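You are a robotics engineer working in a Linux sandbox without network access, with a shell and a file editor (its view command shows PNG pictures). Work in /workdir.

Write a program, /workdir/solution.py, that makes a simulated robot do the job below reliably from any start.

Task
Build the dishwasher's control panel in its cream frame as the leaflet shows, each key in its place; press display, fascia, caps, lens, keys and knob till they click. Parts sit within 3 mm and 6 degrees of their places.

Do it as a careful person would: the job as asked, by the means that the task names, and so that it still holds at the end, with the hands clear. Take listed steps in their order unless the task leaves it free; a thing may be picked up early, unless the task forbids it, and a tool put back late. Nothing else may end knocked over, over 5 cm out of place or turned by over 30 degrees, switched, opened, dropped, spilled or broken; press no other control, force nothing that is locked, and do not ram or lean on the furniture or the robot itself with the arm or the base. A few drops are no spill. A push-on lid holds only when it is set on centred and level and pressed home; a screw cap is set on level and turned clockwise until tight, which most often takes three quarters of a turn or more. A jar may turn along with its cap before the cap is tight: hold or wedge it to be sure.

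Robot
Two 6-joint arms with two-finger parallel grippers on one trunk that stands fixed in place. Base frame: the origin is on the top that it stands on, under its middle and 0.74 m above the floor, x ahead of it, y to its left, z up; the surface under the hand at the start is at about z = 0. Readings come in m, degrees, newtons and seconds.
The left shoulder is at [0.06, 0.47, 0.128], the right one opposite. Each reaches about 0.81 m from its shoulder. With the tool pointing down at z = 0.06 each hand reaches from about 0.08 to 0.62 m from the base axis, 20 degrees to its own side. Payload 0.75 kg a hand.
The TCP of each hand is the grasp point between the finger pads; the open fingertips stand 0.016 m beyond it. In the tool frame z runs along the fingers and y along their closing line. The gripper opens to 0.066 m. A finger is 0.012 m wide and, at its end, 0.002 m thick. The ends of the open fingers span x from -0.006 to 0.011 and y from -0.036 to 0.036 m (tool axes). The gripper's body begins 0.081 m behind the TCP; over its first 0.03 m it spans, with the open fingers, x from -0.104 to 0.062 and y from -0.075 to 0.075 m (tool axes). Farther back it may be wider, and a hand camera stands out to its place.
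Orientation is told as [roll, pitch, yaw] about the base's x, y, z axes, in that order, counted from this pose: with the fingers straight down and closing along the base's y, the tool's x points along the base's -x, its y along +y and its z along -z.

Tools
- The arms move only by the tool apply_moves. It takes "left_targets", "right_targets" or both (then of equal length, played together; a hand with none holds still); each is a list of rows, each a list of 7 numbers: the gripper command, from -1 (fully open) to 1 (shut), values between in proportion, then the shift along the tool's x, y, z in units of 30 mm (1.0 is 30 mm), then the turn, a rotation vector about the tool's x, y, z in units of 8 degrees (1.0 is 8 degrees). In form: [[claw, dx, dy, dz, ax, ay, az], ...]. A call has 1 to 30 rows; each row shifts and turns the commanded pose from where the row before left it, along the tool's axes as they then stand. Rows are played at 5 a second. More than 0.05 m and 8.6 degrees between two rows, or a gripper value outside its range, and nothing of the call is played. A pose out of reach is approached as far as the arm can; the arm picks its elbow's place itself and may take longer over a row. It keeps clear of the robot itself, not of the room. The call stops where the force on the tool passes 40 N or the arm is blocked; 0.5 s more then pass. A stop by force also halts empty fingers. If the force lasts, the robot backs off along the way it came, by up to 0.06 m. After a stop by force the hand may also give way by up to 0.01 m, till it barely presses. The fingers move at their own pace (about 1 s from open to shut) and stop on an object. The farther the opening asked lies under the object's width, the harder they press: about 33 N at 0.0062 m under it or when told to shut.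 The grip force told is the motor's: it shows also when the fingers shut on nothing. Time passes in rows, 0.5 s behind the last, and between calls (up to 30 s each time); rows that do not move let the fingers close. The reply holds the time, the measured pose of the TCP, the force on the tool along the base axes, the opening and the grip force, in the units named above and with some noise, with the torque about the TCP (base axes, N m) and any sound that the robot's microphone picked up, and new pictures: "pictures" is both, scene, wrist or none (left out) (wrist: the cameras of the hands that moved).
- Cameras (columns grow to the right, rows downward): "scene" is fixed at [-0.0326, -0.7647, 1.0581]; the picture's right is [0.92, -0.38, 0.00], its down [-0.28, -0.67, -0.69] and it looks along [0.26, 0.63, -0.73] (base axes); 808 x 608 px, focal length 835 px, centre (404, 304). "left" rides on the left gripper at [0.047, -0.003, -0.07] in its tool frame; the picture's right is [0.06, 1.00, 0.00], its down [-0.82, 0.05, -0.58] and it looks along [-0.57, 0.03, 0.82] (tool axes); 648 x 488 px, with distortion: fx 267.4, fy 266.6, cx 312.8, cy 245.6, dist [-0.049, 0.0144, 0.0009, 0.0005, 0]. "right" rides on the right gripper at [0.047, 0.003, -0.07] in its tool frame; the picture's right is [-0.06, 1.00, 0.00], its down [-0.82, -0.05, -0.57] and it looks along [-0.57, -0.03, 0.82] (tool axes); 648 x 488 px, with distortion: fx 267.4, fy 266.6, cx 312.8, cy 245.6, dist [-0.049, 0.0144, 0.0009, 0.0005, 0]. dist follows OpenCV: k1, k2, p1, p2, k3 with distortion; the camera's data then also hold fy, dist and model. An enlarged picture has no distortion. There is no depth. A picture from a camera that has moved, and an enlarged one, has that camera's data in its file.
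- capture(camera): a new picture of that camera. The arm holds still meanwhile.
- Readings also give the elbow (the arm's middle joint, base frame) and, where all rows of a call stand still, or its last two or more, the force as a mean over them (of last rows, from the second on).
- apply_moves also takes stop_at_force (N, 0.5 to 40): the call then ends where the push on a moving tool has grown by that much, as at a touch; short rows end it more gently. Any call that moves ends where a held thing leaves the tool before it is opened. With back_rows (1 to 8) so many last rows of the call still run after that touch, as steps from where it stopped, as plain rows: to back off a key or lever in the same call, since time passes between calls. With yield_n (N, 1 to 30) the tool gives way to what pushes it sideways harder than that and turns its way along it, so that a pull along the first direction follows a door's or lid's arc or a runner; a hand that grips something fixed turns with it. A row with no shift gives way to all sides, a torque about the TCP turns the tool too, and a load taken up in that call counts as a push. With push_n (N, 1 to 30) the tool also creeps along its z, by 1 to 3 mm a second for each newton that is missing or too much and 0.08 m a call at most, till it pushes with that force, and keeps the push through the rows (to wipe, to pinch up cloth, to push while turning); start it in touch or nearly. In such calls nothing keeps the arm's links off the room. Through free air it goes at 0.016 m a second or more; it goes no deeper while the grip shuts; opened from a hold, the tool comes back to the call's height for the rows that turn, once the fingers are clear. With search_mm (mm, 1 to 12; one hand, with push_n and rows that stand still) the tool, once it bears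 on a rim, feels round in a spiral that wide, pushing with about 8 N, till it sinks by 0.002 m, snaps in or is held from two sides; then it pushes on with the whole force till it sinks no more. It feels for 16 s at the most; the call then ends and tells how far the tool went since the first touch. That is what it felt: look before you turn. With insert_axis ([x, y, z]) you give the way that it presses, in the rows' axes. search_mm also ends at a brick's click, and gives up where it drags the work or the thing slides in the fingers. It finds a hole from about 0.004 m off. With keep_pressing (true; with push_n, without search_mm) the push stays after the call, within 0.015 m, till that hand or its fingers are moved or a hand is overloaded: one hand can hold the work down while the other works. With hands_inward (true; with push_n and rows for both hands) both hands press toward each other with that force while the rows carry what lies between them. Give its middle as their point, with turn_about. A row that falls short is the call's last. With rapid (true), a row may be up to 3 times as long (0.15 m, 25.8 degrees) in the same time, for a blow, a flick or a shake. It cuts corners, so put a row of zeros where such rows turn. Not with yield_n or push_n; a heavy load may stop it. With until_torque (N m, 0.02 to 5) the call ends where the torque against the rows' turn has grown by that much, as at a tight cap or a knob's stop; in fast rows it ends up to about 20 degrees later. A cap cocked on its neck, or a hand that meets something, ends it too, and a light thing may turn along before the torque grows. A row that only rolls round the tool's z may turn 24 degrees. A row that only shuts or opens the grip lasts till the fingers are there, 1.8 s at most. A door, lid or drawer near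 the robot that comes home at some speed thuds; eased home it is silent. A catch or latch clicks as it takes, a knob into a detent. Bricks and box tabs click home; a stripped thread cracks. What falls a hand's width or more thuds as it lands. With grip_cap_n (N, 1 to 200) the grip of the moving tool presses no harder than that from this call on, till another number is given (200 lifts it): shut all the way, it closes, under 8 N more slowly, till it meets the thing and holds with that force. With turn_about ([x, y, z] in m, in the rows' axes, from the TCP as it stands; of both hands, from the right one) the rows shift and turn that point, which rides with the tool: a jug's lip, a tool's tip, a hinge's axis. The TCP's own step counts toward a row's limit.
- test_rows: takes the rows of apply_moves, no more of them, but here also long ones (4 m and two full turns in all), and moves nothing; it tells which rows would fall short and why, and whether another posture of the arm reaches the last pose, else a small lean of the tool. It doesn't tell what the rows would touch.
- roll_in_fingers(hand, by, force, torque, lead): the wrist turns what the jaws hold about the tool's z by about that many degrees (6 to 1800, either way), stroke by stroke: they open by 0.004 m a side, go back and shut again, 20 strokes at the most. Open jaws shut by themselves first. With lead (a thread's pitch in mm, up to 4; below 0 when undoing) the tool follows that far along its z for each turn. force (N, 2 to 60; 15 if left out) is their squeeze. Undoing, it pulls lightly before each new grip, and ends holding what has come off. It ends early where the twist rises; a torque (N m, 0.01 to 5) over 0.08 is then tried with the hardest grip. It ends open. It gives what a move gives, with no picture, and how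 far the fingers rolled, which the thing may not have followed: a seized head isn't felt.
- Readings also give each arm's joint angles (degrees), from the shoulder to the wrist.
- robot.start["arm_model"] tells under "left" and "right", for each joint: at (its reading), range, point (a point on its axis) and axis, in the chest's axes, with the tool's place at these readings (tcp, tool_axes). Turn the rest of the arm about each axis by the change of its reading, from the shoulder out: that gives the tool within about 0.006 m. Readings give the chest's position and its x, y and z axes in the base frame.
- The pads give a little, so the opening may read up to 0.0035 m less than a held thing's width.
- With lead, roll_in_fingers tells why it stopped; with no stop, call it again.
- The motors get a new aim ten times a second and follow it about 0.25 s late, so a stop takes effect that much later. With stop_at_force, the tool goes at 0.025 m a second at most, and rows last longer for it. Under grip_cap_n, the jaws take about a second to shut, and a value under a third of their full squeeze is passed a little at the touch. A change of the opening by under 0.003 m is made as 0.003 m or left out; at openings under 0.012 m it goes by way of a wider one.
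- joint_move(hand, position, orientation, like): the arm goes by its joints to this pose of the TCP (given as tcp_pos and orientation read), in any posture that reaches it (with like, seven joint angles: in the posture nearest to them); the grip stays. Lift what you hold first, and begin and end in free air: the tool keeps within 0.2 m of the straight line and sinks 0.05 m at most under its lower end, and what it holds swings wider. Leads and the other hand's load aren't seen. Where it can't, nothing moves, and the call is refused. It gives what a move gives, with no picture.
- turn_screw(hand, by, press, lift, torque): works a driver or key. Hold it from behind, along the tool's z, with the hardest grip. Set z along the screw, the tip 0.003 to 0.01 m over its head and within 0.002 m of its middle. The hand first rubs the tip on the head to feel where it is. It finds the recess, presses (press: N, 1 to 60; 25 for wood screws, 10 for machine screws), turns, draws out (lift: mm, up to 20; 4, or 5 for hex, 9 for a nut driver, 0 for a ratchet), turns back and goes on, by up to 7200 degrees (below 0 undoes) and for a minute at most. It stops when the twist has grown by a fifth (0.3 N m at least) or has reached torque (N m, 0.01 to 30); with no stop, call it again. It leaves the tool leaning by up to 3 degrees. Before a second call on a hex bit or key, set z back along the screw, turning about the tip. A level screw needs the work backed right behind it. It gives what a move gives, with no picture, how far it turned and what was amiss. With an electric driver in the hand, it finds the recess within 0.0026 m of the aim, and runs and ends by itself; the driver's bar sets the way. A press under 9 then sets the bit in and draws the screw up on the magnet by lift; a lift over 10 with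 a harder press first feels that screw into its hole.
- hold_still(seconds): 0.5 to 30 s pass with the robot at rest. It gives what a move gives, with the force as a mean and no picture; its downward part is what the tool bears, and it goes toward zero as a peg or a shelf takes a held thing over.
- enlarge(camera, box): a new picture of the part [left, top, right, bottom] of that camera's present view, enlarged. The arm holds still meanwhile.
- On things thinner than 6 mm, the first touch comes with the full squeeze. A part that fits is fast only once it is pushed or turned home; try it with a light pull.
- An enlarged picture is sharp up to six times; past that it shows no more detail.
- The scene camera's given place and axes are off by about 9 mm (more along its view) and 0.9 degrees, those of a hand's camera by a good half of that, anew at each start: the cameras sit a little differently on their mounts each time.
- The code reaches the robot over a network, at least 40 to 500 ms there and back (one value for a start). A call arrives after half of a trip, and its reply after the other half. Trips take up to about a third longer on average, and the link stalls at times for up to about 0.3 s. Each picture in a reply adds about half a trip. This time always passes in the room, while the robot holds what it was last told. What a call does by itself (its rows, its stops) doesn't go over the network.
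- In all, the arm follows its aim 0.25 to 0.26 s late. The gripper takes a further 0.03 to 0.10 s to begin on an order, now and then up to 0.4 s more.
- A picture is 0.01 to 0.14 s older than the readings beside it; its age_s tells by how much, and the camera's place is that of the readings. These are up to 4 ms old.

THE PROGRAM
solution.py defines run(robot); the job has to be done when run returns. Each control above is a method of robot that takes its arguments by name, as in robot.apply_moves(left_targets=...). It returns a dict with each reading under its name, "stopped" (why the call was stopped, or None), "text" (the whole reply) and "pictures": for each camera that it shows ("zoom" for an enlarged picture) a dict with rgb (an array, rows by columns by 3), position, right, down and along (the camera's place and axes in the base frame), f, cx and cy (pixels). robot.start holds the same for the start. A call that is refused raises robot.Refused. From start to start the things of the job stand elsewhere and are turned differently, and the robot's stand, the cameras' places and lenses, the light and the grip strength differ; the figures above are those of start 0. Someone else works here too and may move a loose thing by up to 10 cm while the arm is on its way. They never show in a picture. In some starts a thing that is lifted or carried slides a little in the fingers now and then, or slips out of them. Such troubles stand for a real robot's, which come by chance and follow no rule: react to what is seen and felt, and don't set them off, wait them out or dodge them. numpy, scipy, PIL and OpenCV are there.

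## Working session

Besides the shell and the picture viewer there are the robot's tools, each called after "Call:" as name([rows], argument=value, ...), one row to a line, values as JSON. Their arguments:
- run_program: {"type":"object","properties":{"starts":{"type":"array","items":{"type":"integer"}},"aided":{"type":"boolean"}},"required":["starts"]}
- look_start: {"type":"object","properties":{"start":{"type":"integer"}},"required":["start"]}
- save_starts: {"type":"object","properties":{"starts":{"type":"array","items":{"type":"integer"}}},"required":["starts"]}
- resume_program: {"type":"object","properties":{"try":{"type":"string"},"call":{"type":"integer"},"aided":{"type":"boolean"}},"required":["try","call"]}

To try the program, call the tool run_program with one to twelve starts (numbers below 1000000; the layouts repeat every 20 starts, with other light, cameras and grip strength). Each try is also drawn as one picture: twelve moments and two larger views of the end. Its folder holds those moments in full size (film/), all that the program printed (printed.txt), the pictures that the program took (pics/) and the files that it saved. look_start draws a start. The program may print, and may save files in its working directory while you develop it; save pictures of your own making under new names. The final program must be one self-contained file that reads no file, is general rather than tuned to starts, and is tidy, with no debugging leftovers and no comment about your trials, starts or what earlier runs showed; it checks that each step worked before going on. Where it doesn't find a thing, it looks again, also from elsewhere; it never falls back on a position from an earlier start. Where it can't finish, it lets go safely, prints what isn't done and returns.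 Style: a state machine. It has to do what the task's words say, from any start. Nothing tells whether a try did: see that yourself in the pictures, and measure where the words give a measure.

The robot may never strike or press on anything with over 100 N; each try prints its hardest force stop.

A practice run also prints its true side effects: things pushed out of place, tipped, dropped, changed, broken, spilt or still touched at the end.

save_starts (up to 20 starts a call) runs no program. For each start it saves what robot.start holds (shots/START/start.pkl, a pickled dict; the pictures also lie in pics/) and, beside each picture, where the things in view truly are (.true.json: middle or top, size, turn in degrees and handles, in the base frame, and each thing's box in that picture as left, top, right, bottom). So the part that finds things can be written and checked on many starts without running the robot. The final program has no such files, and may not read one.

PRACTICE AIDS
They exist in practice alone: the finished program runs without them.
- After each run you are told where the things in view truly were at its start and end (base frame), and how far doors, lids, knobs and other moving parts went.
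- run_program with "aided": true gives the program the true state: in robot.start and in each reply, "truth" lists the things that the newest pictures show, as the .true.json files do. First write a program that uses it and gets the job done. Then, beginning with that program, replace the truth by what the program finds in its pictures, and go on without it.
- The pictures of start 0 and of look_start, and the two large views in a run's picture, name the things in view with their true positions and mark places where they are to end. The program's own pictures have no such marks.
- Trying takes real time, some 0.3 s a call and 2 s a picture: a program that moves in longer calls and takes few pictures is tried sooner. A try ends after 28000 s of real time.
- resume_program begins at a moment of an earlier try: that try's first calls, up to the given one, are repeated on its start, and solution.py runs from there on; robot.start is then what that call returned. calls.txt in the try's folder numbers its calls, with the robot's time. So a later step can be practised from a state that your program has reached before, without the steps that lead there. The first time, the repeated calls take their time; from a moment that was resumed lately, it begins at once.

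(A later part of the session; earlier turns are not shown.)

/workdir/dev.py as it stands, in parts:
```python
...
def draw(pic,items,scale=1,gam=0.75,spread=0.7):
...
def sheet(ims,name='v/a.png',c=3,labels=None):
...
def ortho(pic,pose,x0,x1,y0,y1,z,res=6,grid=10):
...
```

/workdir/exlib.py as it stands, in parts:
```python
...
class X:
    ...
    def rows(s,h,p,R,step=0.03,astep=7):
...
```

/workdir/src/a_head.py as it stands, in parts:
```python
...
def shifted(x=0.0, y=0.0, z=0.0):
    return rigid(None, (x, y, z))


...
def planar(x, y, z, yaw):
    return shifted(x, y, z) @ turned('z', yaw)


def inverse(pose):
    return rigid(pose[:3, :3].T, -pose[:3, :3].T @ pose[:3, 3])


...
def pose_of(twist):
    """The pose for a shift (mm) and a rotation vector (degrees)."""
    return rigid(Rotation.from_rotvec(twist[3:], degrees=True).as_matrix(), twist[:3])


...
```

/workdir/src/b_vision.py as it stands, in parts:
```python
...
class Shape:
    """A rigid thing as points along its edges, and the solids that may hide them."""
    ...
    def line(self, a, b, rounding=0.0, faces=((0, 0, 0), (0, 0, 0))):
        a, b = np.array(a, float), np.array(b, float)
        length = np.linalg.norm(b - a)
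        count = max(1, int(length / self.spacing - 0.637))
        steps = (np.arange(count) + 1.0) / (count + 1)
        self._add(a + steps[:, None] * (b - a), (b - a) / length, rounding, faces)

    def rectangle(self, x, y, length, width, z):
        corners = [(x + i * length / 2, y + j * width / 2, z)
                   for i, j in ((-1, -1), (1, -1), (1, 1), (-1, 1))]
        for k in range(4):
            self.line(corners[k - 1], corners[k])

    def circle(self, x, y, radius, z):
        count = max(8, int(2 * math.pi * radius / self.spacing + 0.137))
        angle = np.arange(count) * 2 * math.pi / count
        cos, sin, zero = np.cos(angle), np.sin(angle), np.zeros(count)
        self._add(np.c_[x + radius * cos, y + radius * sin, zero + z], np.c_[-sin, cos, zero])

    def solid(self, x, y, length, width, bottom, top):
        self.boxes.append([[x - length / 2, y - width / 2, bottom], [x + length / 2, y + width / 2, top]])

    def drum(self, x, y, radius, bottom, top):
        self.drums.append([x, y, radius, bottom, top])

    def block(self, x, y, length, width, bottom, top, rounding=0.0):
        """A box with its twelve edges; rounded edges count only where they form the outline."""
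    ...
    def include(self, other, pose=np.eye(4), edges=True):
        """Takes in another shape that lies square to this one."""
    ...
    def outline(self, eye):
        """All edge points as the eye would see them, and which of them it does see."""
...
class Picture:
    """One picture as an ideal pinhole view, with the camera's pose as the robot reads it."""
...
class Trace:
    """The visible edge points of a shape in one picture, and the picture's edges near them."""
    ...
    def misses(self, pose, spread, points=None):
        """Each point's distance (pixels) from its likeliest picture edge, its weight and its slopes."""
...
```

View /workdir/v/a.png

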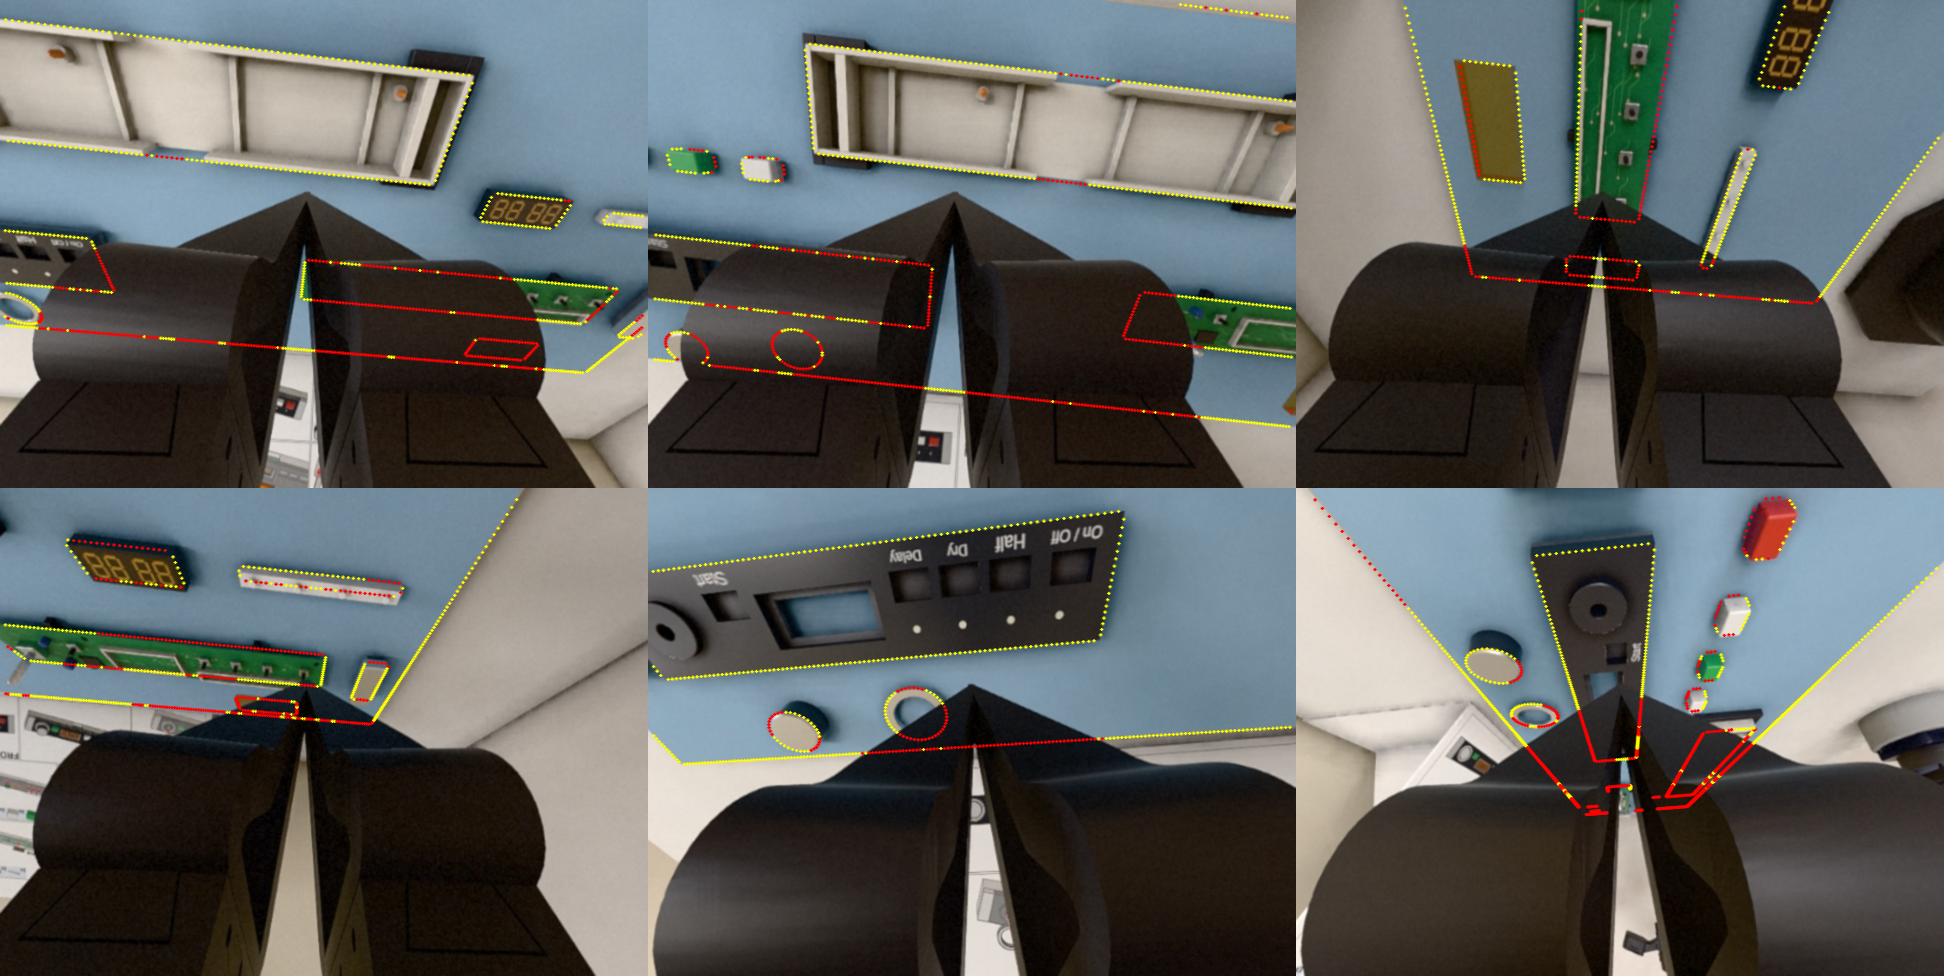

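```bash
cd /workdir; cat > or1.py <<'E'
from dev import *
S=pickle.load(open('runs/006_start0/shots.pkl','rb'));K=pickle.load(open('kitposes.pkl','rb'))
def o(i,j,cx,cy,x0,x1,z,hy=32): return ortho(Picture(S[i]['pics'][j]),K[i]@shifted(cx,cy,0),x0,x1,-hy,hy,z,res=5.5)
ims=[o(0,1,0,0,-165,0,22),o(3,1,0,0,0,165,22),o(9,1,-220,130,-145,20,9.6),o(6,1,-220,130,-20,145,9.6),o(20,1,220,130,-145,20,16),o(23,1,220,130,-20,145,16)]
sheet(ims,c=2)
E
python3 or1.py
```

```text
(no output)
```

View /workdir/v/a.png

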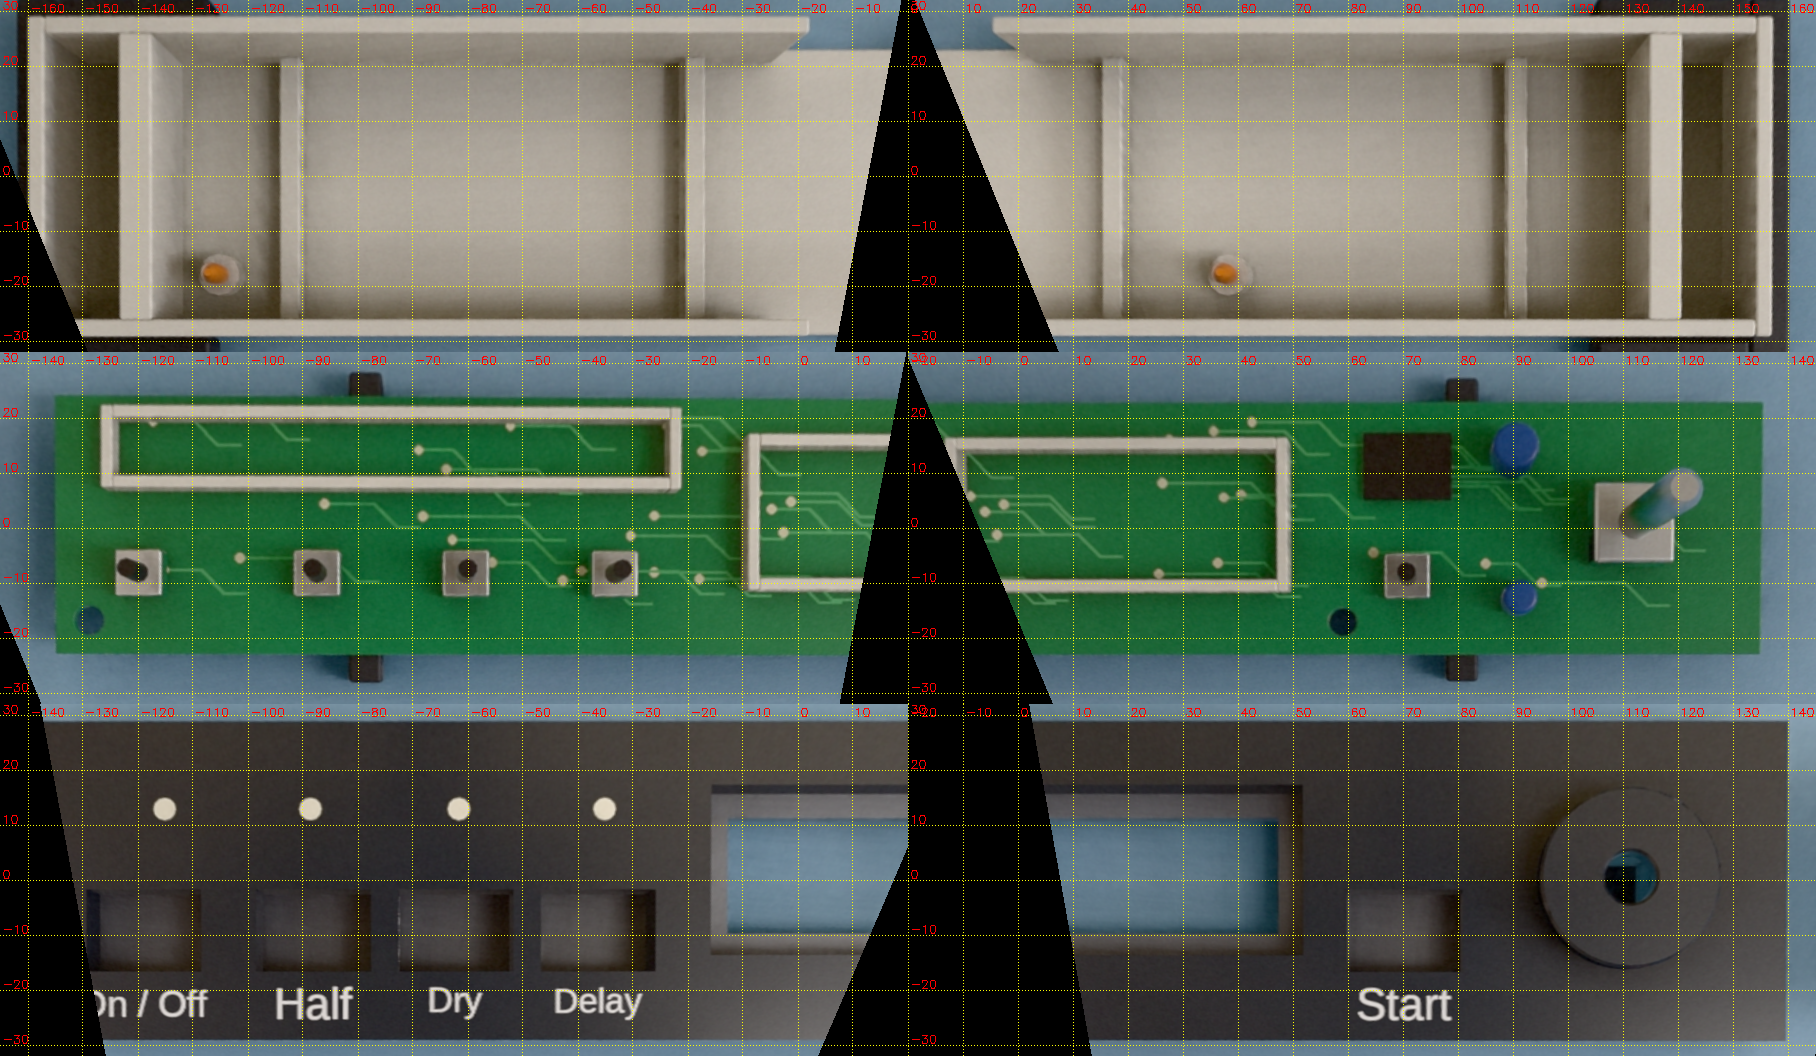

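```bash
cd /workdir; cat > pm.py <<'E'
from dev import *
P0=dict(
 f_L=320,f_W=58,f_H=22,f_wall=3,f_notch=18,f_floor=3,f_pin=137.5,f_pout=143.5,f_pH=22,f_end=157,f_r1=40,f_r2=120,f_rw=4,f_rH=8,
 b_L=270,b_W=46,b_T=1.6,b_h1x=-129,b_h2x=58.5,b_hy=-17,b_hr=2.5,b_gx=-74,b_gy=14,b_gL=102,b_gW=15,b_gl=97,b_gw=10,b_gH=4,
 b_dx=18,b_dy=2,b_dL=60,b_dW=27,b_dl=55,b_dw=22,b_dH=4,b_s1=-118,b_s2=-88,b_s3=-62,b_s4=-36,b_s5=70,b_sy=-9,b_sw=8,b_sH=4,b_cx=70,b_cy=11,b_cL=16,b_cW=12,b_cH=2,b_ex=110,b_ew=14,b_eH=7,
 a_L=279,a_W=58,a_H=16,a_B=8,a_M=11,a_k1=-118,a_k2=-88,a_k3=-62,a_k4=-36,a_k5=70,a_ky=-9,a_kL=20.6,a_kW=14.6,a_kF=11,a_d1=-115,a_d2=-88.5,a_d3=-62,a_d4=-35,a_dy=13,a_dr=2,a_dz=16,
 a_lx=18,a_ly=2,a_lL=66.6,a_lW=30.6,a_lF=11,a_wL=58,a_wW=22,a_bx=110,a_br=16,a_bH=20,a_hr=5,
 k_L=20,k_W=14,k_H=14,k_r=1,k_B=5,k_bL=20,k_bW=14,
 d_L=56,d_W=22,d_H=11,d_B=3,g_L=96,g_W=9,g_H=8,l_L=66,l_W=30,l_H=9,c_L=20,c_W=58,c_H=17,c_B=8,c_r=1.5,r_R=22.3,r_r=17.2,r_H=6,n_R=16.8,n_H=18,kit_L=860,kit_W=320)
def frame(p):
    s=Shape();L,W,H,w,n=p['f_L']/2,p['f_W']/2,p['f_H'],p['f_wall'],p['f_notch']
    for i in (-1,1):
        s.line((i*L,-W,H),(i*L,W,H)); s.line((i*p['f_end'],-W+w,H),(i*p['f_end'],W-w,H))
        s.solid(i*(L+p['f_end'])/2,0,L-p['f_end'],2*W,0,H)
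        for x in (p['f_pin'],p['f_pout']): s.line((i*x,-W+w,p['f_pH']),(i*x,W-w,p['f_pH']))
        s.solid(i*(p['f_pin']+p['f_pout'])/2,0,p['f_pout']-p['f_pin'],2*W-2*w,0,p['f_pH'])
        for r in (p['f_r1'],p['f_r2']):
            s.solid(i*r,0,p['f_rw'],2*W-2*w,0,p['f_rH'])
            for k in (-1,1): s.line((i*r+k*p['f_rw']/2,-W+w,p['f_rH']),(i*r+k*p['f_rw']/2,W-w,p['f_rH']))
        for j in (-1,1):
            s.solid(i*(L+n)/2,j*(W-w/2),L-n,w,0,H)
            s.line((i*n,j*W,H),(i*L,j*W,H)); s.line((i*n,j*(W-w),H),(i*p['f_pin'],j*(W-w),H)); s.line((i*p['f_pout'],j*(W-w),H),(i*p['f_end'],j*(W-w),H))
            s.line((i*n,j*W,p['f_floor']),(i*n,j*W,H));s.line((i*n,j*(W-w),p['f_floor']),(i*n,j*(W-w),H)); s.line((i*n,j*W,H),(i*n,j*(W-w),H))
        s.line((-n,i*W,p['f_floor']),(n,i*W,p['f_floor'])); s.line((-125,i*W,0),(125,i*W,0))
    s.solid(0,0,2*L,2*W,0,p['f_floor'])
    return s
def rim(s,x,y,L,W,l,w,z0,z1):
    s.rectangle(x,y,L,W,z1);s.rectangle(x,y,l,w,z1)
    for i in (-1,1):
        s.solid(x+i*(L+l)/4,y,(L-l)/2,W,z0,z1); s.solid(x,y+i*(W+w)/4,L,(W-w)/2,z0,z1)
def pcb(p):
    s=Shape();T=p['b_T']
    s.block(0,0,p['b_L'],p['b_W'],0,T)
    for x in (p['b_h1x'],p['b_h2x']): s.circle(x,p['b_hy'],p['b_hr'],T)
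    for k in 'gd':
        q=lambda a:p['b_'+k+a]
        rim(s,q('x'),q('y'),q('L'),q('W'),q('l'),q('w'),T,T+q('H'))
    for k in '12345':
        s.rectangle(p['b_s'+k],p['b_sy'],p['b_sw'],p['b_sw'],T+p['b_sH']); s.solid(p['b_s'+k],p['b_sy'],p['b_sw'],p['b_sw'],T,T+p['b_sH']); s.drum(p['b_s'+k],p['b_sy'],1.8,T,T+10)
    s.rectangle(p['b_cx'],p['b_cy'],p['b_cL'],p['b_cW'],T+p['b_cH']);s.solid(p['b_cx'],p['b_cy'],p['b_cL'],p['b_cW'],T,T+p['b_cH'])
    s.rectangle(p['b_ex'],0,p['b_ew'],p['b_ew'],T+p['b_eH']);s.solid(p['b_ex'],0,p['b_ew'],p['b_ew'],T,T+p['b_eH']);s.drum(p['b_ex'],0,3,T,40)
    s.drum(88,12,4,T,T+9);s.drum(90,-13,3,T,T+7)
    return s
def fascia(p):
    s=Shape();H=p['a_H']
    s.block(0,0,p['a_L'],p['a_W'],p['a_B'],H)
    for k in '12345': s.rectangle(p['a_k'+k],p['a_ky'],p['a_kL'],p['a_kW'],H)
    for k in '1234': s.circle(p['a_d'+k],p['a_dy'],p['a_dr'],p['a_dz'])
    s.rectangle(p['a_lx'],p['a_ly'],p['a_lL'],p['a_lW'],H)
    s.circle(p['a_bx'],0,p['a_br'],p['a_bH']);s.circle(p['a_bx'],0,p['a_hr'],p['a_bH']);s.drum(p['a_bx'],0,p['a_br'],H,p['a_bH'])
    return s
def window(p):
    s=Shape();H=p['a_H']
    s.rectangle(p['a_lx'],p['a_ly'],p['a_wL'],p['a_wW'],p['a_lF'])
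    s.rectangle(p['a_lx'],p['a_ly'],p['a_lL'],p['a_lW'],p['a_lF'])
    for i in (-1,1):
        s.solid(p['a_lx']+i*(p['a_lL']/2+10),0,20,58,p['a_lF'],H);s.solid(p['a_lx'],p['a_ly']+i*(p['a_lW']/2+6),100,12,p['a_lF'],H)
    s.line((-139,-p['a_W']/2,p['a_M']),(139,-p['a_W']/2,p['a_M']))
    return s
def kpock(p):
    s=Shape();H=p['a_H']
    for k in '12345':
        x=p['a_k'+k]
        s.rectangle(x,p['a_ky'],p['a_kL'],p['a_kW'],p['a_kF'])
        for i in (-1,1):
            s.solid(x+i*(p['a_kL']/2+2.5),0,5,58,p['a_kF'],H);s.solid(x,p['a_ky']+i*(p['a_kW']/2+6),30,12,p['a_kF'],H)
    return s
def one(f):
    def g(p):
        s=Shape(); f(s,p); return s
    return g
key=one(lambda s,p:(s.block(0,0,p['k_L'],p['k_W'],p['k_B']-2,p['k_H'],p['k_r']),s.rectangle(0,0,p['k_bL'],p['k_bW'],0),s.solid(0,0,p['k_bL'],p['k_bW'],0,p['k_B'])))
disp=one(lambda s,p:s.block(0,0,p['d_L'],p['d_W'],p['d_B'],p['d_H']))
guide=one(lambda s,p:(s.block(0,0,p['g_L'],p['g_W'],0,p['g_H']),[s.drum(x,0,2.5,8,12) for x in (-40,-13.3,13.3,40)]))
lens=one(lambda s,p:s.block(0,0,p['l_L'],p['l_W'],0,p['l_H']))
cap=one(lambda s,p:s.block(0,0,p['c_L'],p['c_W'],p['c_B'],p['c_H'],p['c_r']))
ring=one(lambda s,p:(s.circle(0,0,p['r_R'],p['r_H']),s.circle(0,0,p['r_r'],p['r_H'])))
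knob=one(lambda s,p:s.circle(0,0,p['n_R'],p['n_H']))
def kit(p):
    s=Shape(5);s.rectangle(0,85,p['kit_L'],p['kit_W'],0);return s
OBJ=[(frame,(0,0,0)),(pcb,(-220,130,8)),(fascia,(220,130,0)),(window,(220,130,0)),(kpock,(220,130,0))]+[(key,(u,45,0)) for u in (205,255,305,355,405)]+[(disp,(-235,45,0)),(guide,(-345,45,0)),(lens,(-300,203,0)),(cap,(-395,130,0)),(cap,(395,130,0)),(ring,(200,207,0)),(knob,(290,207,0)),(kit,(0,0,0))]
E
cat > ba1.py <<'E'
from pm import *
import json
S=pickle.load(open('runs/006_start0/shots.pkl','rb'));K=pickle.load(open('kitposes.pkl','rb'))
p=dict(P0)
if os.path.exists('params.json'): p.update(json.load(open('params.json')))
def mask(pic,base,h):
    yy,xx=np.mgrid[:pic.size[1],:pic.size[0]]
    u=(xx-pic.centre[0])/pic.focal*base.focal+base.centre[0]; v=(yy-pic.centre[1])/pic.focal*base.focal+base.centre[1]
    u0,v0=(307,186) if h=='left' else (324,190)
    pic.free=(v<np.minimum(v0+0.36*np.abs(u-u0),232+0*u)).astype('uint8')
PIC=[]
for s in S:
    ps=[Picture(d) for d in s['pics']]
    for q in ps: mask(q,ps[0],s['hand'])
    PIC.append(ps)
names=list(p); fixed=['f_L','f_W','f_H','kit_L','kit_W']
extra=['fs_left','fs_right','bx','by']
for e in extra: p.setdefault(e,0.)
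names=[n for n in p if n not in fixed]
def world(p):
    sh={f:f(p) for f in set(o[0] for o in OBJ)}
    return [(sh[f],shifted(*t)) for f,t in OBJ]
for it,reach in enumerate(eval(sys.argv[1])):
    W0=world(p); dW={}
    for n in names:
        if n in extra: continue
        q=dict(p);q[n]+=1e-3;dW[n]=[]
        for k,(f,t) in enumerate(OBJ):
            if k and OBJ[k-1][0] is f: dW[n].append(dW[n][-1]);continue
            s=f(q); dW[n].append(s if s.rows.shape==W0[k][0].rows.shape and np.abs(s.rows-W0[k][0].rows).max()>0 else None)
    rec=[]
    for i,ps in enumerate(PIC):
        for j,pic in enumerate(ps):
            h=S[i]['hand']
            pic.focal=S[i]['pics'][j]['f']*(1+p['fs_'+h]/1000)
            if j==0: pic.centre=np.array([S[i]['pics'][0]['cx']-0.5+p['bx'],S[i]['pics'][0]['cy']-0.5+p['by']])
            for k,(sh,T) in enumerate(W0):
                pose=K[i]@T
                t=Trace(pic,sh,pose,max(2,int(round(reach*(1 if j else 0.5)))),[(o,K[i]@oT) for m,(o,oT) in enumerate(W0) if m!=k and m not in(3,4) and k not in (3,4)])
                if len(t.index)<3: continue
                eye=inverse(inverse(pic.pose)@pose)[:3,3]
                _,_,sl=t.misses(pose,1); D=np.zeros((len(t.index),len(names)))
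                for a,n in enumerate(names):
                    if n in dW and dW[n][k] is not None:
                        D[:,a]=((dW[n][k].outline(eye)[0][t.index]-t.points)*sl[:,:3]).sum(1)/1e-3
                D[:,names.index('fs_'+h)]=((t.pixels-pic.centre)*t.normals).sum(1)/1000
                if j==0: D[:,names.index('bx')]=t.normals[:,0];D[:,names.index('by')]=t.normals[:,1]
                J=np.c_[sl[:,:3],np.radians(np.cross(t.points+T[:3,3],sl[:,:3]))]
                rec.append((i,j,k,t,J,D))
    n=len(names);x=np.zeros(n+6*len(S))
    for spread in np.maximum(reach*np.array([0.5,0.35,0.25,0.18,0.18]),0.6):
        Hs=np.eye(len(x))*1e-4;g=np.zeros(len(x));Hs[:n,:n]+=np.eye(n)*1.0; g[:n]+=1.0*x[:n]; tot=hit=0;ss=0
        for i,j,k,t,J,D in rec:
            sp=spread if j else max(0.5,spread/2)
            moved=J@x[n+6*i:n+6*i+6]+D@x[:n]; gaps=moved[:,None]-t.offsets
            merit=np.sqrt(t.strengths)*np.exp(-0.5*np.minimum((gaps/(1.5*sp))**2,50));b=merit.argmax(1);r=np.arange(len(b))
            m=gaps[r,b];w=np.minimum(t.strengths[r,b]/6,1)*np.maximum(1-(m/(3*sp))**2,0)**2*(1 if j else 0.5)
            idx=np.r_[np.arange(n),n+6*i+np.arange(6)];A=np.c_[D,J]
            Hs[np.ix_(idx,idx)]+=(A.T*w)@A;g[idx]+=A.T@(w*m);tot+=len(m);hit+=((w>0.1)&(abs(m)<1)).sum();ss+=(w*m*m).sum()
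        x-=np.linalg.solve(Hs,g)
    for a,nm in enumerate(names): p[nm]+=x[a]
    for i in range(len(S)): K[i]=K[i]@pose_of(x[n+6*i:n+6*i+6])
    print(it,reach,tot,round(hit/tot,3),round((ss/hit)**.5,3),flush=True)
sd=np.sqrt(np.diag(np.linalg.inv(Hs)))
print(' '.join('%s=%.2f%s'%(nm,p[nm],'?' if sd[a]>0.1 else '') for a,nm in enumerate(names)))
json.dump(p,open('params.json','w'));pickle.dump(K,open('kitposes.pkl','wb'))
W0=world(p)
sel=eval(sys.argv[2])
sheet([draw(PIC[i][j],[(s,K[i]@T) for s,T in W0]) for i,j in sel],labels=sel)
E
time python3 ba1.py "[10,8,6,4,3]" "[(0,1),(2,3),(8,2),(9,1),(22,1),(25,1)]"
```

```text
0 10 47141 0.706 0.706
1 8 46493 0.739 0.533
2 6 45481 0.754 0.401
3 4 46195 0.756 0.308
4 3 46388 0.759 0.268
f_wall=2.92 f_notch=18.27 f_floor=2.71? f_pin=137.49 f_pout=143.37 f_pH=22.30 f_end=156.96 f_r1=39.06 f_r2=119.02 f_rw=4.45 f_rH=8.72 b_L=269.86 b_W=45.70 b_T=1.94 b_h1x=-128.68 b_h2x=58.03 b_hy=-17.18 b_hr=2.41 b_gx=-74.45 b_gy=12.83 b_gL=101.47 b_gW=13.98 b_gl=97.62 b_gw=9.96 b_gH=4.60 b_dx=18.11? b_dy=2.01 b_dL=58.75? b_dW=27.71 b_dl=58.29? b_dw=23.30 b_dH=3.49 b_s1=-118.71 b_s2=-87.33 b_s3=-61.14 b_s4=-35.12 b_s5=70.36? b_sy=-8.96 b_sw=8.03 b_sH=3.87 b_cx=69.31 b_cy=10.83 b_cL=17.26 b_cW=12.26 b_cH=2.14? b_ex=110.25 b_ew=14.18 b_eH=6.14? a_L=278.93 a_W=58.13 a_H=16.12 a_B=9.10 a_M=9.11 a_k1=-118.94 a_k2=-88.01 a_k3=-62.05 a_k4=-36.05 a_k5=69.91 a_ky=-9.04 a_kL=20.95 a_kW=14.96 a_kF=9.14 a_d1=-114.98 a_d2=-88.53 a_d3=-61.53 a_d4=-35.03 a_dy=12.96 a_dr=1.94 a_dz=16.53 a_lx=17.93 a_ly=2.00 a_lL=66.91 a_lW=31.05 a_lF=9.13 a_wL=55.86 a_wW=21.93 a_bx=110.33 a_br=15.75 a_bH=20.86 a_hr=4.80 k_L=19.99 k_W=14.14 k_H=14.61 k_r=1.34? k_B=3.39 k_bL=18.44? k_bW=11.15 d_L=57.58 d_W=22.39 d_H=10.11 d_B=5.85 g_L=97.50? g_W=9.20 g_H=6.59 l_L=65.43 l_W=29.74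 l_H=7.90 c_L=19.10 c_W=57.21 c_H=17.86 c_B=8.37 c_r=1.06? r_R=22.99 r_r=16.55 r_H=7.00 n_R=17.25 n_H=18.02 fs_left=-1.79? fs_right=-1.73? bx=0.04 by=-0.07
real	0m44.568s
user	0m46.535s
sys	0m0.572s
```

View /workdir/v/a.png

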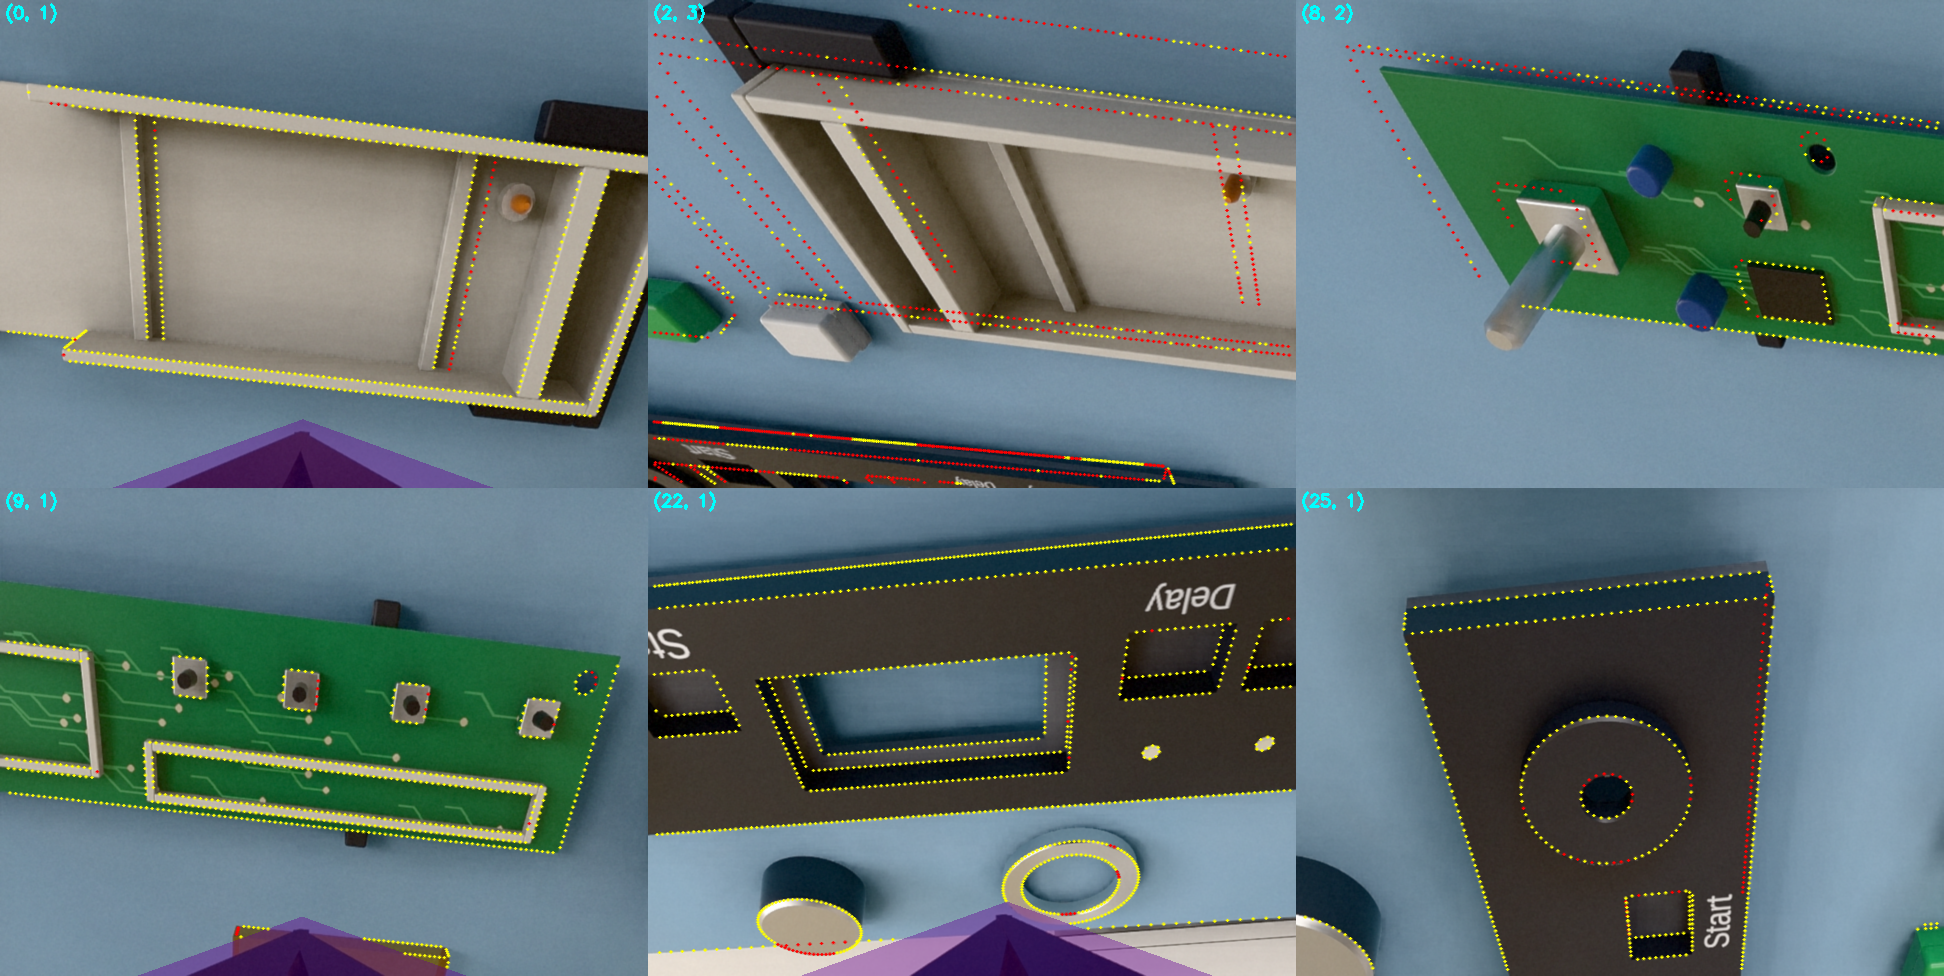

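```bash
cd /workdir; cat > reinit.py <<'E'
from pm import *
import json
src=open('ba1.py').read(); exec(src[:src.index('names=list(p)')])
p.update(f_r1=36,f_r2=116,f_rw=3,f_rH=8,b_dL=59,b_dl=55,b_dW=25,b_dw=21,b_dH=4,b_gH=4,b_T=1.6,b_gL=101,b_gl=97,d_L=56,d_W=22,d_H=11,d_B=3,g_L=96,g_W=9,g_H=7,l_L=66,l_W=30,l_H=9,c_L=20,c_W=58,c_H=17,k_H=14,r_R=22.3,r_r=17,r_H=6,n_R=16.8,
 b_s1=-119,b_s2=-88,b_s3=-62,b_s4=-36,b_s5=70,b_cx=70,b_cL=16,a_bx=110,a_bH=20,b_ex=110,fs_left=0,fs_right=0,k_bL=20,k_bW=14)
json.dump(p,open('params.json','w'))
W=Shape()
for f,t in OBJ:
    if f not in (window,kpock): W.include(f(p),shifted(*t))
W.rows=W.rows[::3]
rng=np.random.default_rng(0)
for i,ps in enumerate(PIC):
    def sc(pose):
        f=Fit(ps[1:],W,pose,[10,10,10,3,3,3],(12,6,3)); g=Fit(ps,W,f.pose,[10,10,10,3,3,3],(3,)); return g.share,g.pose
    s0,best=sc(K[i]); s=s0
    if s0<0.75:
        view=inverse(ps[0].pose)@planar(278,85,22,-90)
        base=np.array([0,0,4,1,-0.3,2.5]) if S[i]['hand']=='left' else np.array([3.5,1,-5.7,1,1.5,-1])
        c=[]
        for k in range(24):
            g=ps[0].pose@pose_of(base+rng.normal(size=6)*[2,3,2,1.2,1,0.7])@view if k%2 else ps[0].pose@pose_of(rng.normal(size=6)*[2,3,2,1.2,1,0.7])@inverse(ps[0].pose)@K[i]
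            f=Fit(ps[:1],W,g,[10,10,10,3,3,3],(10,5,3)); c.append((f.share,k,f.pose))
        for _,_,g in sorted(c,reverse=True)[:3]:
            a,b=sc(g)
            if a>s: s,best=a,b
    K[i]=best; print(i,round(s0,2),round(s,2),end='; ',flush=True)
pickle.dump(K,open('kitposes.pkl','wb'))
E
time python3 reinit.py; python3 ba1.py "[8,6,4,3]" "[(1,1),(2,3),(6,1),(15,2),(27,1),(30,1)]"
```

```text
0 0.79 0.79; 1 0.84 0.84; 2 0.33 0.8; 3 0.66 0.78; 4 0.56 0.74; 5 0.82 0.82; 6 0.6 0.6; 7 0.6 0.69; 8 0.59 0.71; 9 0.77 0.77; 10 0.85 0.85; 11 0.66 0.76; 12 0.72 0.79; 13 0.88 0.88; 14 0.77 0.77; 15 0.5 0.78; 16 0.76 0.76; 17 0.64 0.79; 18 0.79 0.79; 19 0.53 0.76; 20 0.94 0.94; 21 0.71 0.71; 22 0.88 0.88; 23 0.89 0.89; 24 0.88 0.88; 25 0.77 0.77; 26 0.87 0.87; 27 0.79 0.79; 28 0.86 0.86; 29 0.64 0.67; 30 0.44 0.47; 0 8 46574 0.855 0.435
1 6 45800 0.872 0.342
2 4 46080 0.874 0.265
3 3 46158 0.879 0.239
f_wall=2.92 f_notch=18.33 f_floor=2.91 f_pin=137.72 f_pout=143.56 f_pH=21.87 f_end=157.11 f_r1=35.02 f_r2=115.12 f_rw=3.84 f_rH=7.92 b_L=269.70 b_W=45.68 b_T=1.46 b_h1x=-128.88 b_h2x=58.17 b_hy=-16.95 b_hr=2.48 b_gx=-74.87 b_gy=12.91 b_gL=100.96 b_gW=14.13 b_gl=97.08 b_gw=10.07 b_gH=4.01 b_dx=18.09? b_dy=2.93 b_dL=57.45? b_dW=25.04 b_dl=57.34? b_dw=20.98 b_dH=4.09 b_s1=-118.93 b_s2=-87.96 b_s3=-62.01 b_s4=-36.03 b_s5=70.00 b_sy=-8.95 b_sw=8.01 b_sH=4.30 b_cx=70.15 b_cy=10.73 b_cL=15.77 b_cW=12.49 b_cH=1.67? b_ex=109.64 b_ew=13.63 b_eH=7.41 a_L=278.94 a_W=58.17 a_H=15.62 a_B=8.62 a_M=8.63 a_k1=-118.89 a_k2=-87.94 a_k3=-61.97 a_k4=-35.97 a_k5=69.93 a_ky=-9.05 a_kL=20.95 a_kW=14.98 a_kF=8.65 a_d1=-114.94 a_d2=-88.48 a_d3=-61.47 a_d4=-34.96 a_dy=12.96 a_dr=1.94 a_dz=16.06 a_lx=17.97 a_ly=1.99 a_lL=66.87 a_lW=31.06 a_lF=8.69 a_wL=55.81 a_wW=21.94 a_bx=110.31 a_br=15.70 a_bH=20.34 a_hr=4.83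 k_L=20.08 k_W=14.20 k_H=14.10 k_r=1.58? k_B=2.54 k_bL=19.21 k_bW=13.42 d_L=55.90 d_W=21.99 d_H=11.17 d_B=0.67 g_L=96.07 g_W=9.10 g_H=7.87 l_L=65.77 l_W=29.93 l_H=8.33 c_L=19.07 c_W=57.34 c_H=17.31 c_B=7.82 c_r=0.91? r_R=23.00 r_r=16.64 r_H=6.69 n_R=17.27 n_H=17.67 fs_left=-1.50? fs_right=-2.61? bx=0.02 by=-0.08
real	0m25.376s
user	0m25.196s
sys	0m0.412s
```

View /workdir/v/a.png

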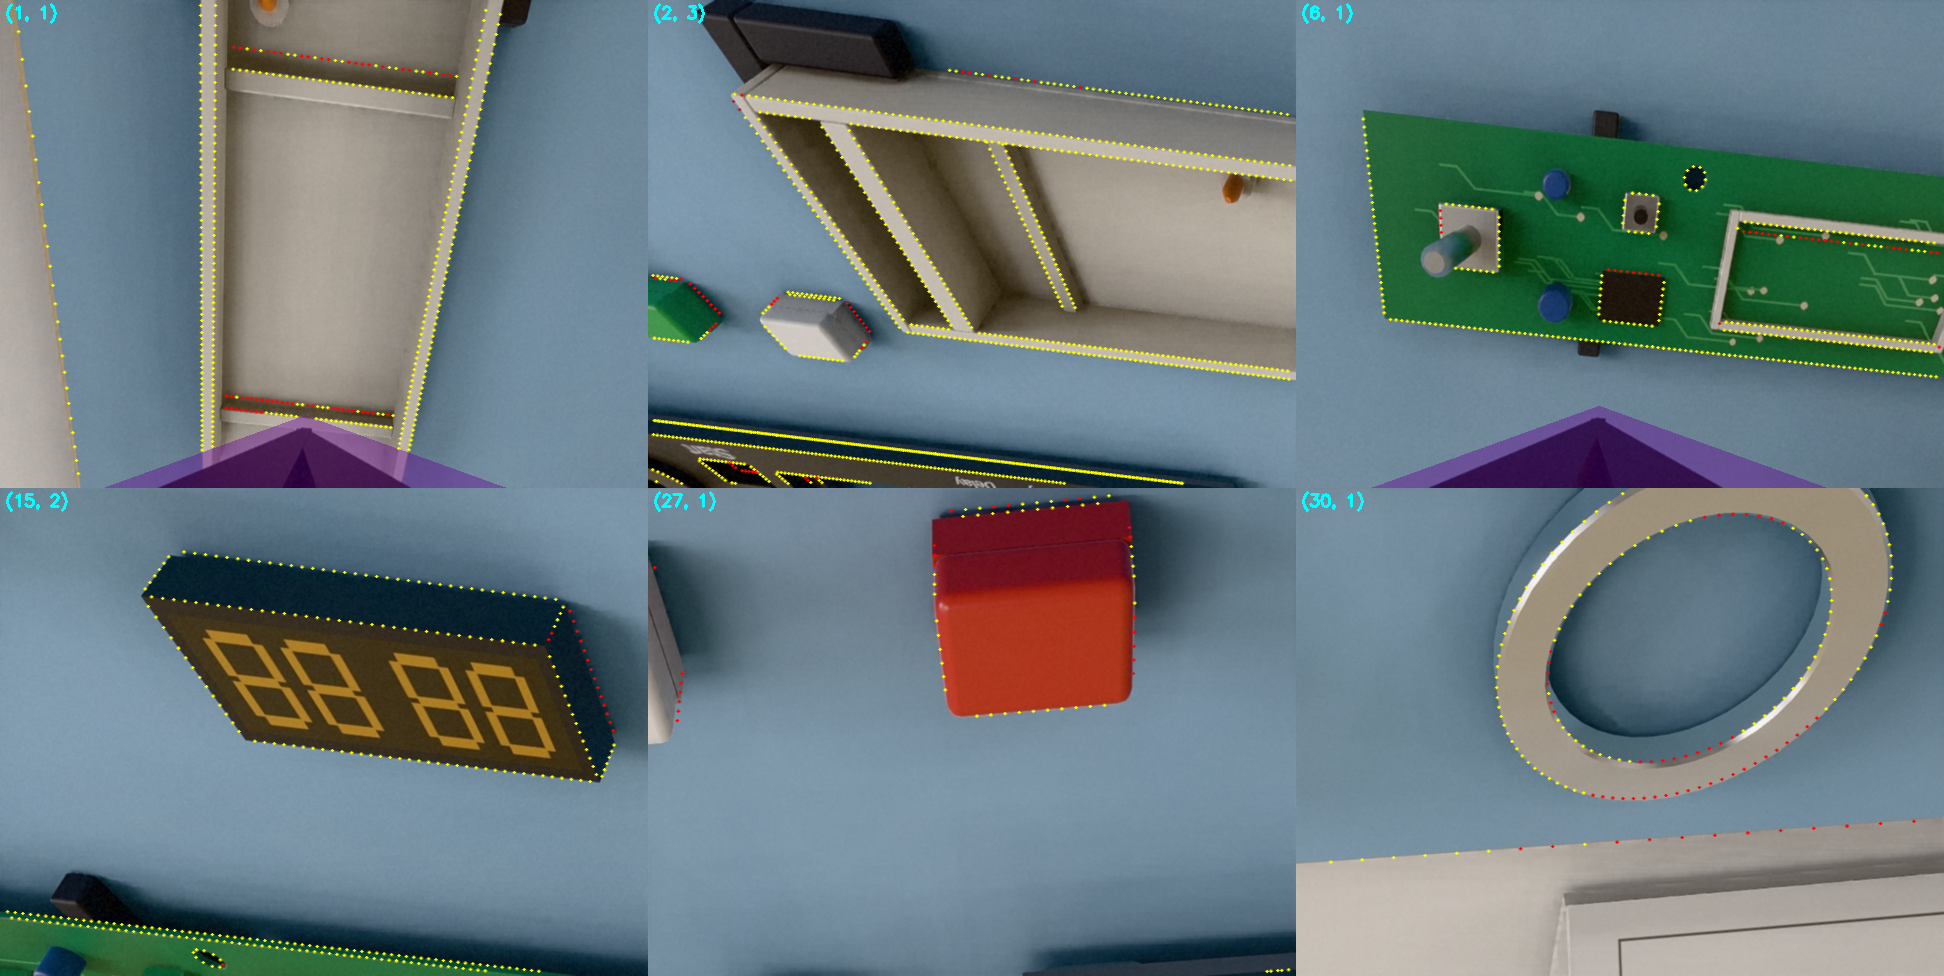

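```bash
cd /workdir; python3 - <<'E'
import re,json
s=open('pm.py').read()
s=s.replace("for r in (p['f_r1'],p['f_r2']):","for r in ((p['f_r1'],p['f_r2']) if i>0 else (p['f_r3'],p['f_r4'])):").replace("f_rw=4,","f_r3=35,f_r4=111,f_rw=4,")
open('pm.py','w').write(s)
p=json.load(open('params.json'))
p.update(f_r3=33,f_r4=111,f_rw=4,b_dL=61,b_dl=57,b_dW=27,b_dw=23,b_dx=18,b_dy=2,b_cy=11,b_cW=12,b_cL=16,b_cH=2,b_ew=14,b_ex=110,b_eH=7,b_T=1.6,b_W=46,b_L=270)
json.dump(p,open('params.json','w'))
E
python3 ba1.py "[8,6,4,3]" "[(0,1),(3,1),(6,1),(28,1),(19,1),(12,1)]"; python3 - <<'E'
import pickle,cv2,numpy as np
S=pickle.load(open('/workdir/runs/006_start0/shots.pkl','rb'))
def c(i,j,x,y,w=216,h=163): 
    im=S[i]['pics'][j]['rgb'][max(0,y-h//2):max(0,y-h//2)+h,x-w//2:x-w//2+w]; return cv2.resize((255*(im/255.)**0.6).astype('uint8')[:,:,::-1],(648,488),interpolation=cv2.INTER_CUBIC)
a=cv2.imread('/workdir/v/a.png')
cv2.imwrite('/workdir/v/a.png',np.vstack([a,np.hstack([c(27,1,385,60),c(15,2,560,170),c(15,2,200,100)])]))
E
```

```text
0 8 46736 0.879 0.388
1 6 46776 0.883 0.326
2 4 46807 0.883 0.265
3 3 46826 0.884 0.237
f_wall=2.92 f_notch=18.33 f_floor=2.91 f_pin=137.73 f_pout=143.57 f_pH=21.86 f_end=157.12 f_r1=35.02 f_r2=115.13 f_r3=35.05 f_r4=111.29 f_rw=3.79 f_rH=7.84 b_L=269.58 b_W=45.78 b_T=1.46 b_h1x=-128.84 b_h2x=58.05 b_hy=-16.99 b_hr=2.48 b_gx=-74.81 b_gy=12.93 b_gL=101.01 b_gW=14.16 b_gl=97.08 b_gw=10.10 b_gH=4.00 b_dx=18.11 b_dy=1.91 b_dL=61.15 b_dW=27.24 b_dl=57.09 b_dw=23.07 b_dH=4.07 b_s1=-118.88 b_s2=-87.91 b_s3=-61.95 b_s4=-35.96 b_s5=69.93 b_sy=-8.95 b_sw=8.02 b_sH=4.25 b_cx=69.93 b_cy=10.80 b_cL=15.74 b_cW=11.95 b_cH=2.23 b_ex=109.55 b_ew=13.57 b_eH=7.38 a_L=278.96 a_W=58.17 a_H=15.61 a_B=8.61 a_M=8.62 a_k1=-118.90 a_k2=-87.95 a_k3=-61.97 a_k4=-35.97 a_k5=69.93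 a_ky=-9.05 a_kL=20.95 a_kW=14.98 a_kF=8.63 a_d1=-114.95 a_d2=-88.48 a_d3=-61.47 a_d4=-34.97 a_dy=12.96 a_dr=1.94 a_dz=16.04 a_lx=17.97 a_ly=1.99 a_lL=66.88 a_lW=31.07 a_lF=8.67 a_wL=55.81 a_wW=21.94 a_bx=110.32 a_br=15.70 a_bH=20.32 a_hr=4.83 k_L=20.09 k_W=14.25 k_H=14.09 k_r=1.61? k_B=2.59 k_bL=19.19 k_bW=13.31 d_L=55.90 d_W=21.99 d_H=11.17 d_B=0.66 g_L=96.19 g_W=9.06 g_H=7.90 l_L=65.68 l_W=29.87 l_H=8.53 c_L=19.08 c_W=57.41 c_H=17.29 c_B=7.74 c_r=0.96? r_R=23.00 r_r=16.63 r_H=6.68 n_R=17.27 n_H=17.68 fs_left=-1.37? fs_right=-2.70? bx=0.01 by=-0.08
```

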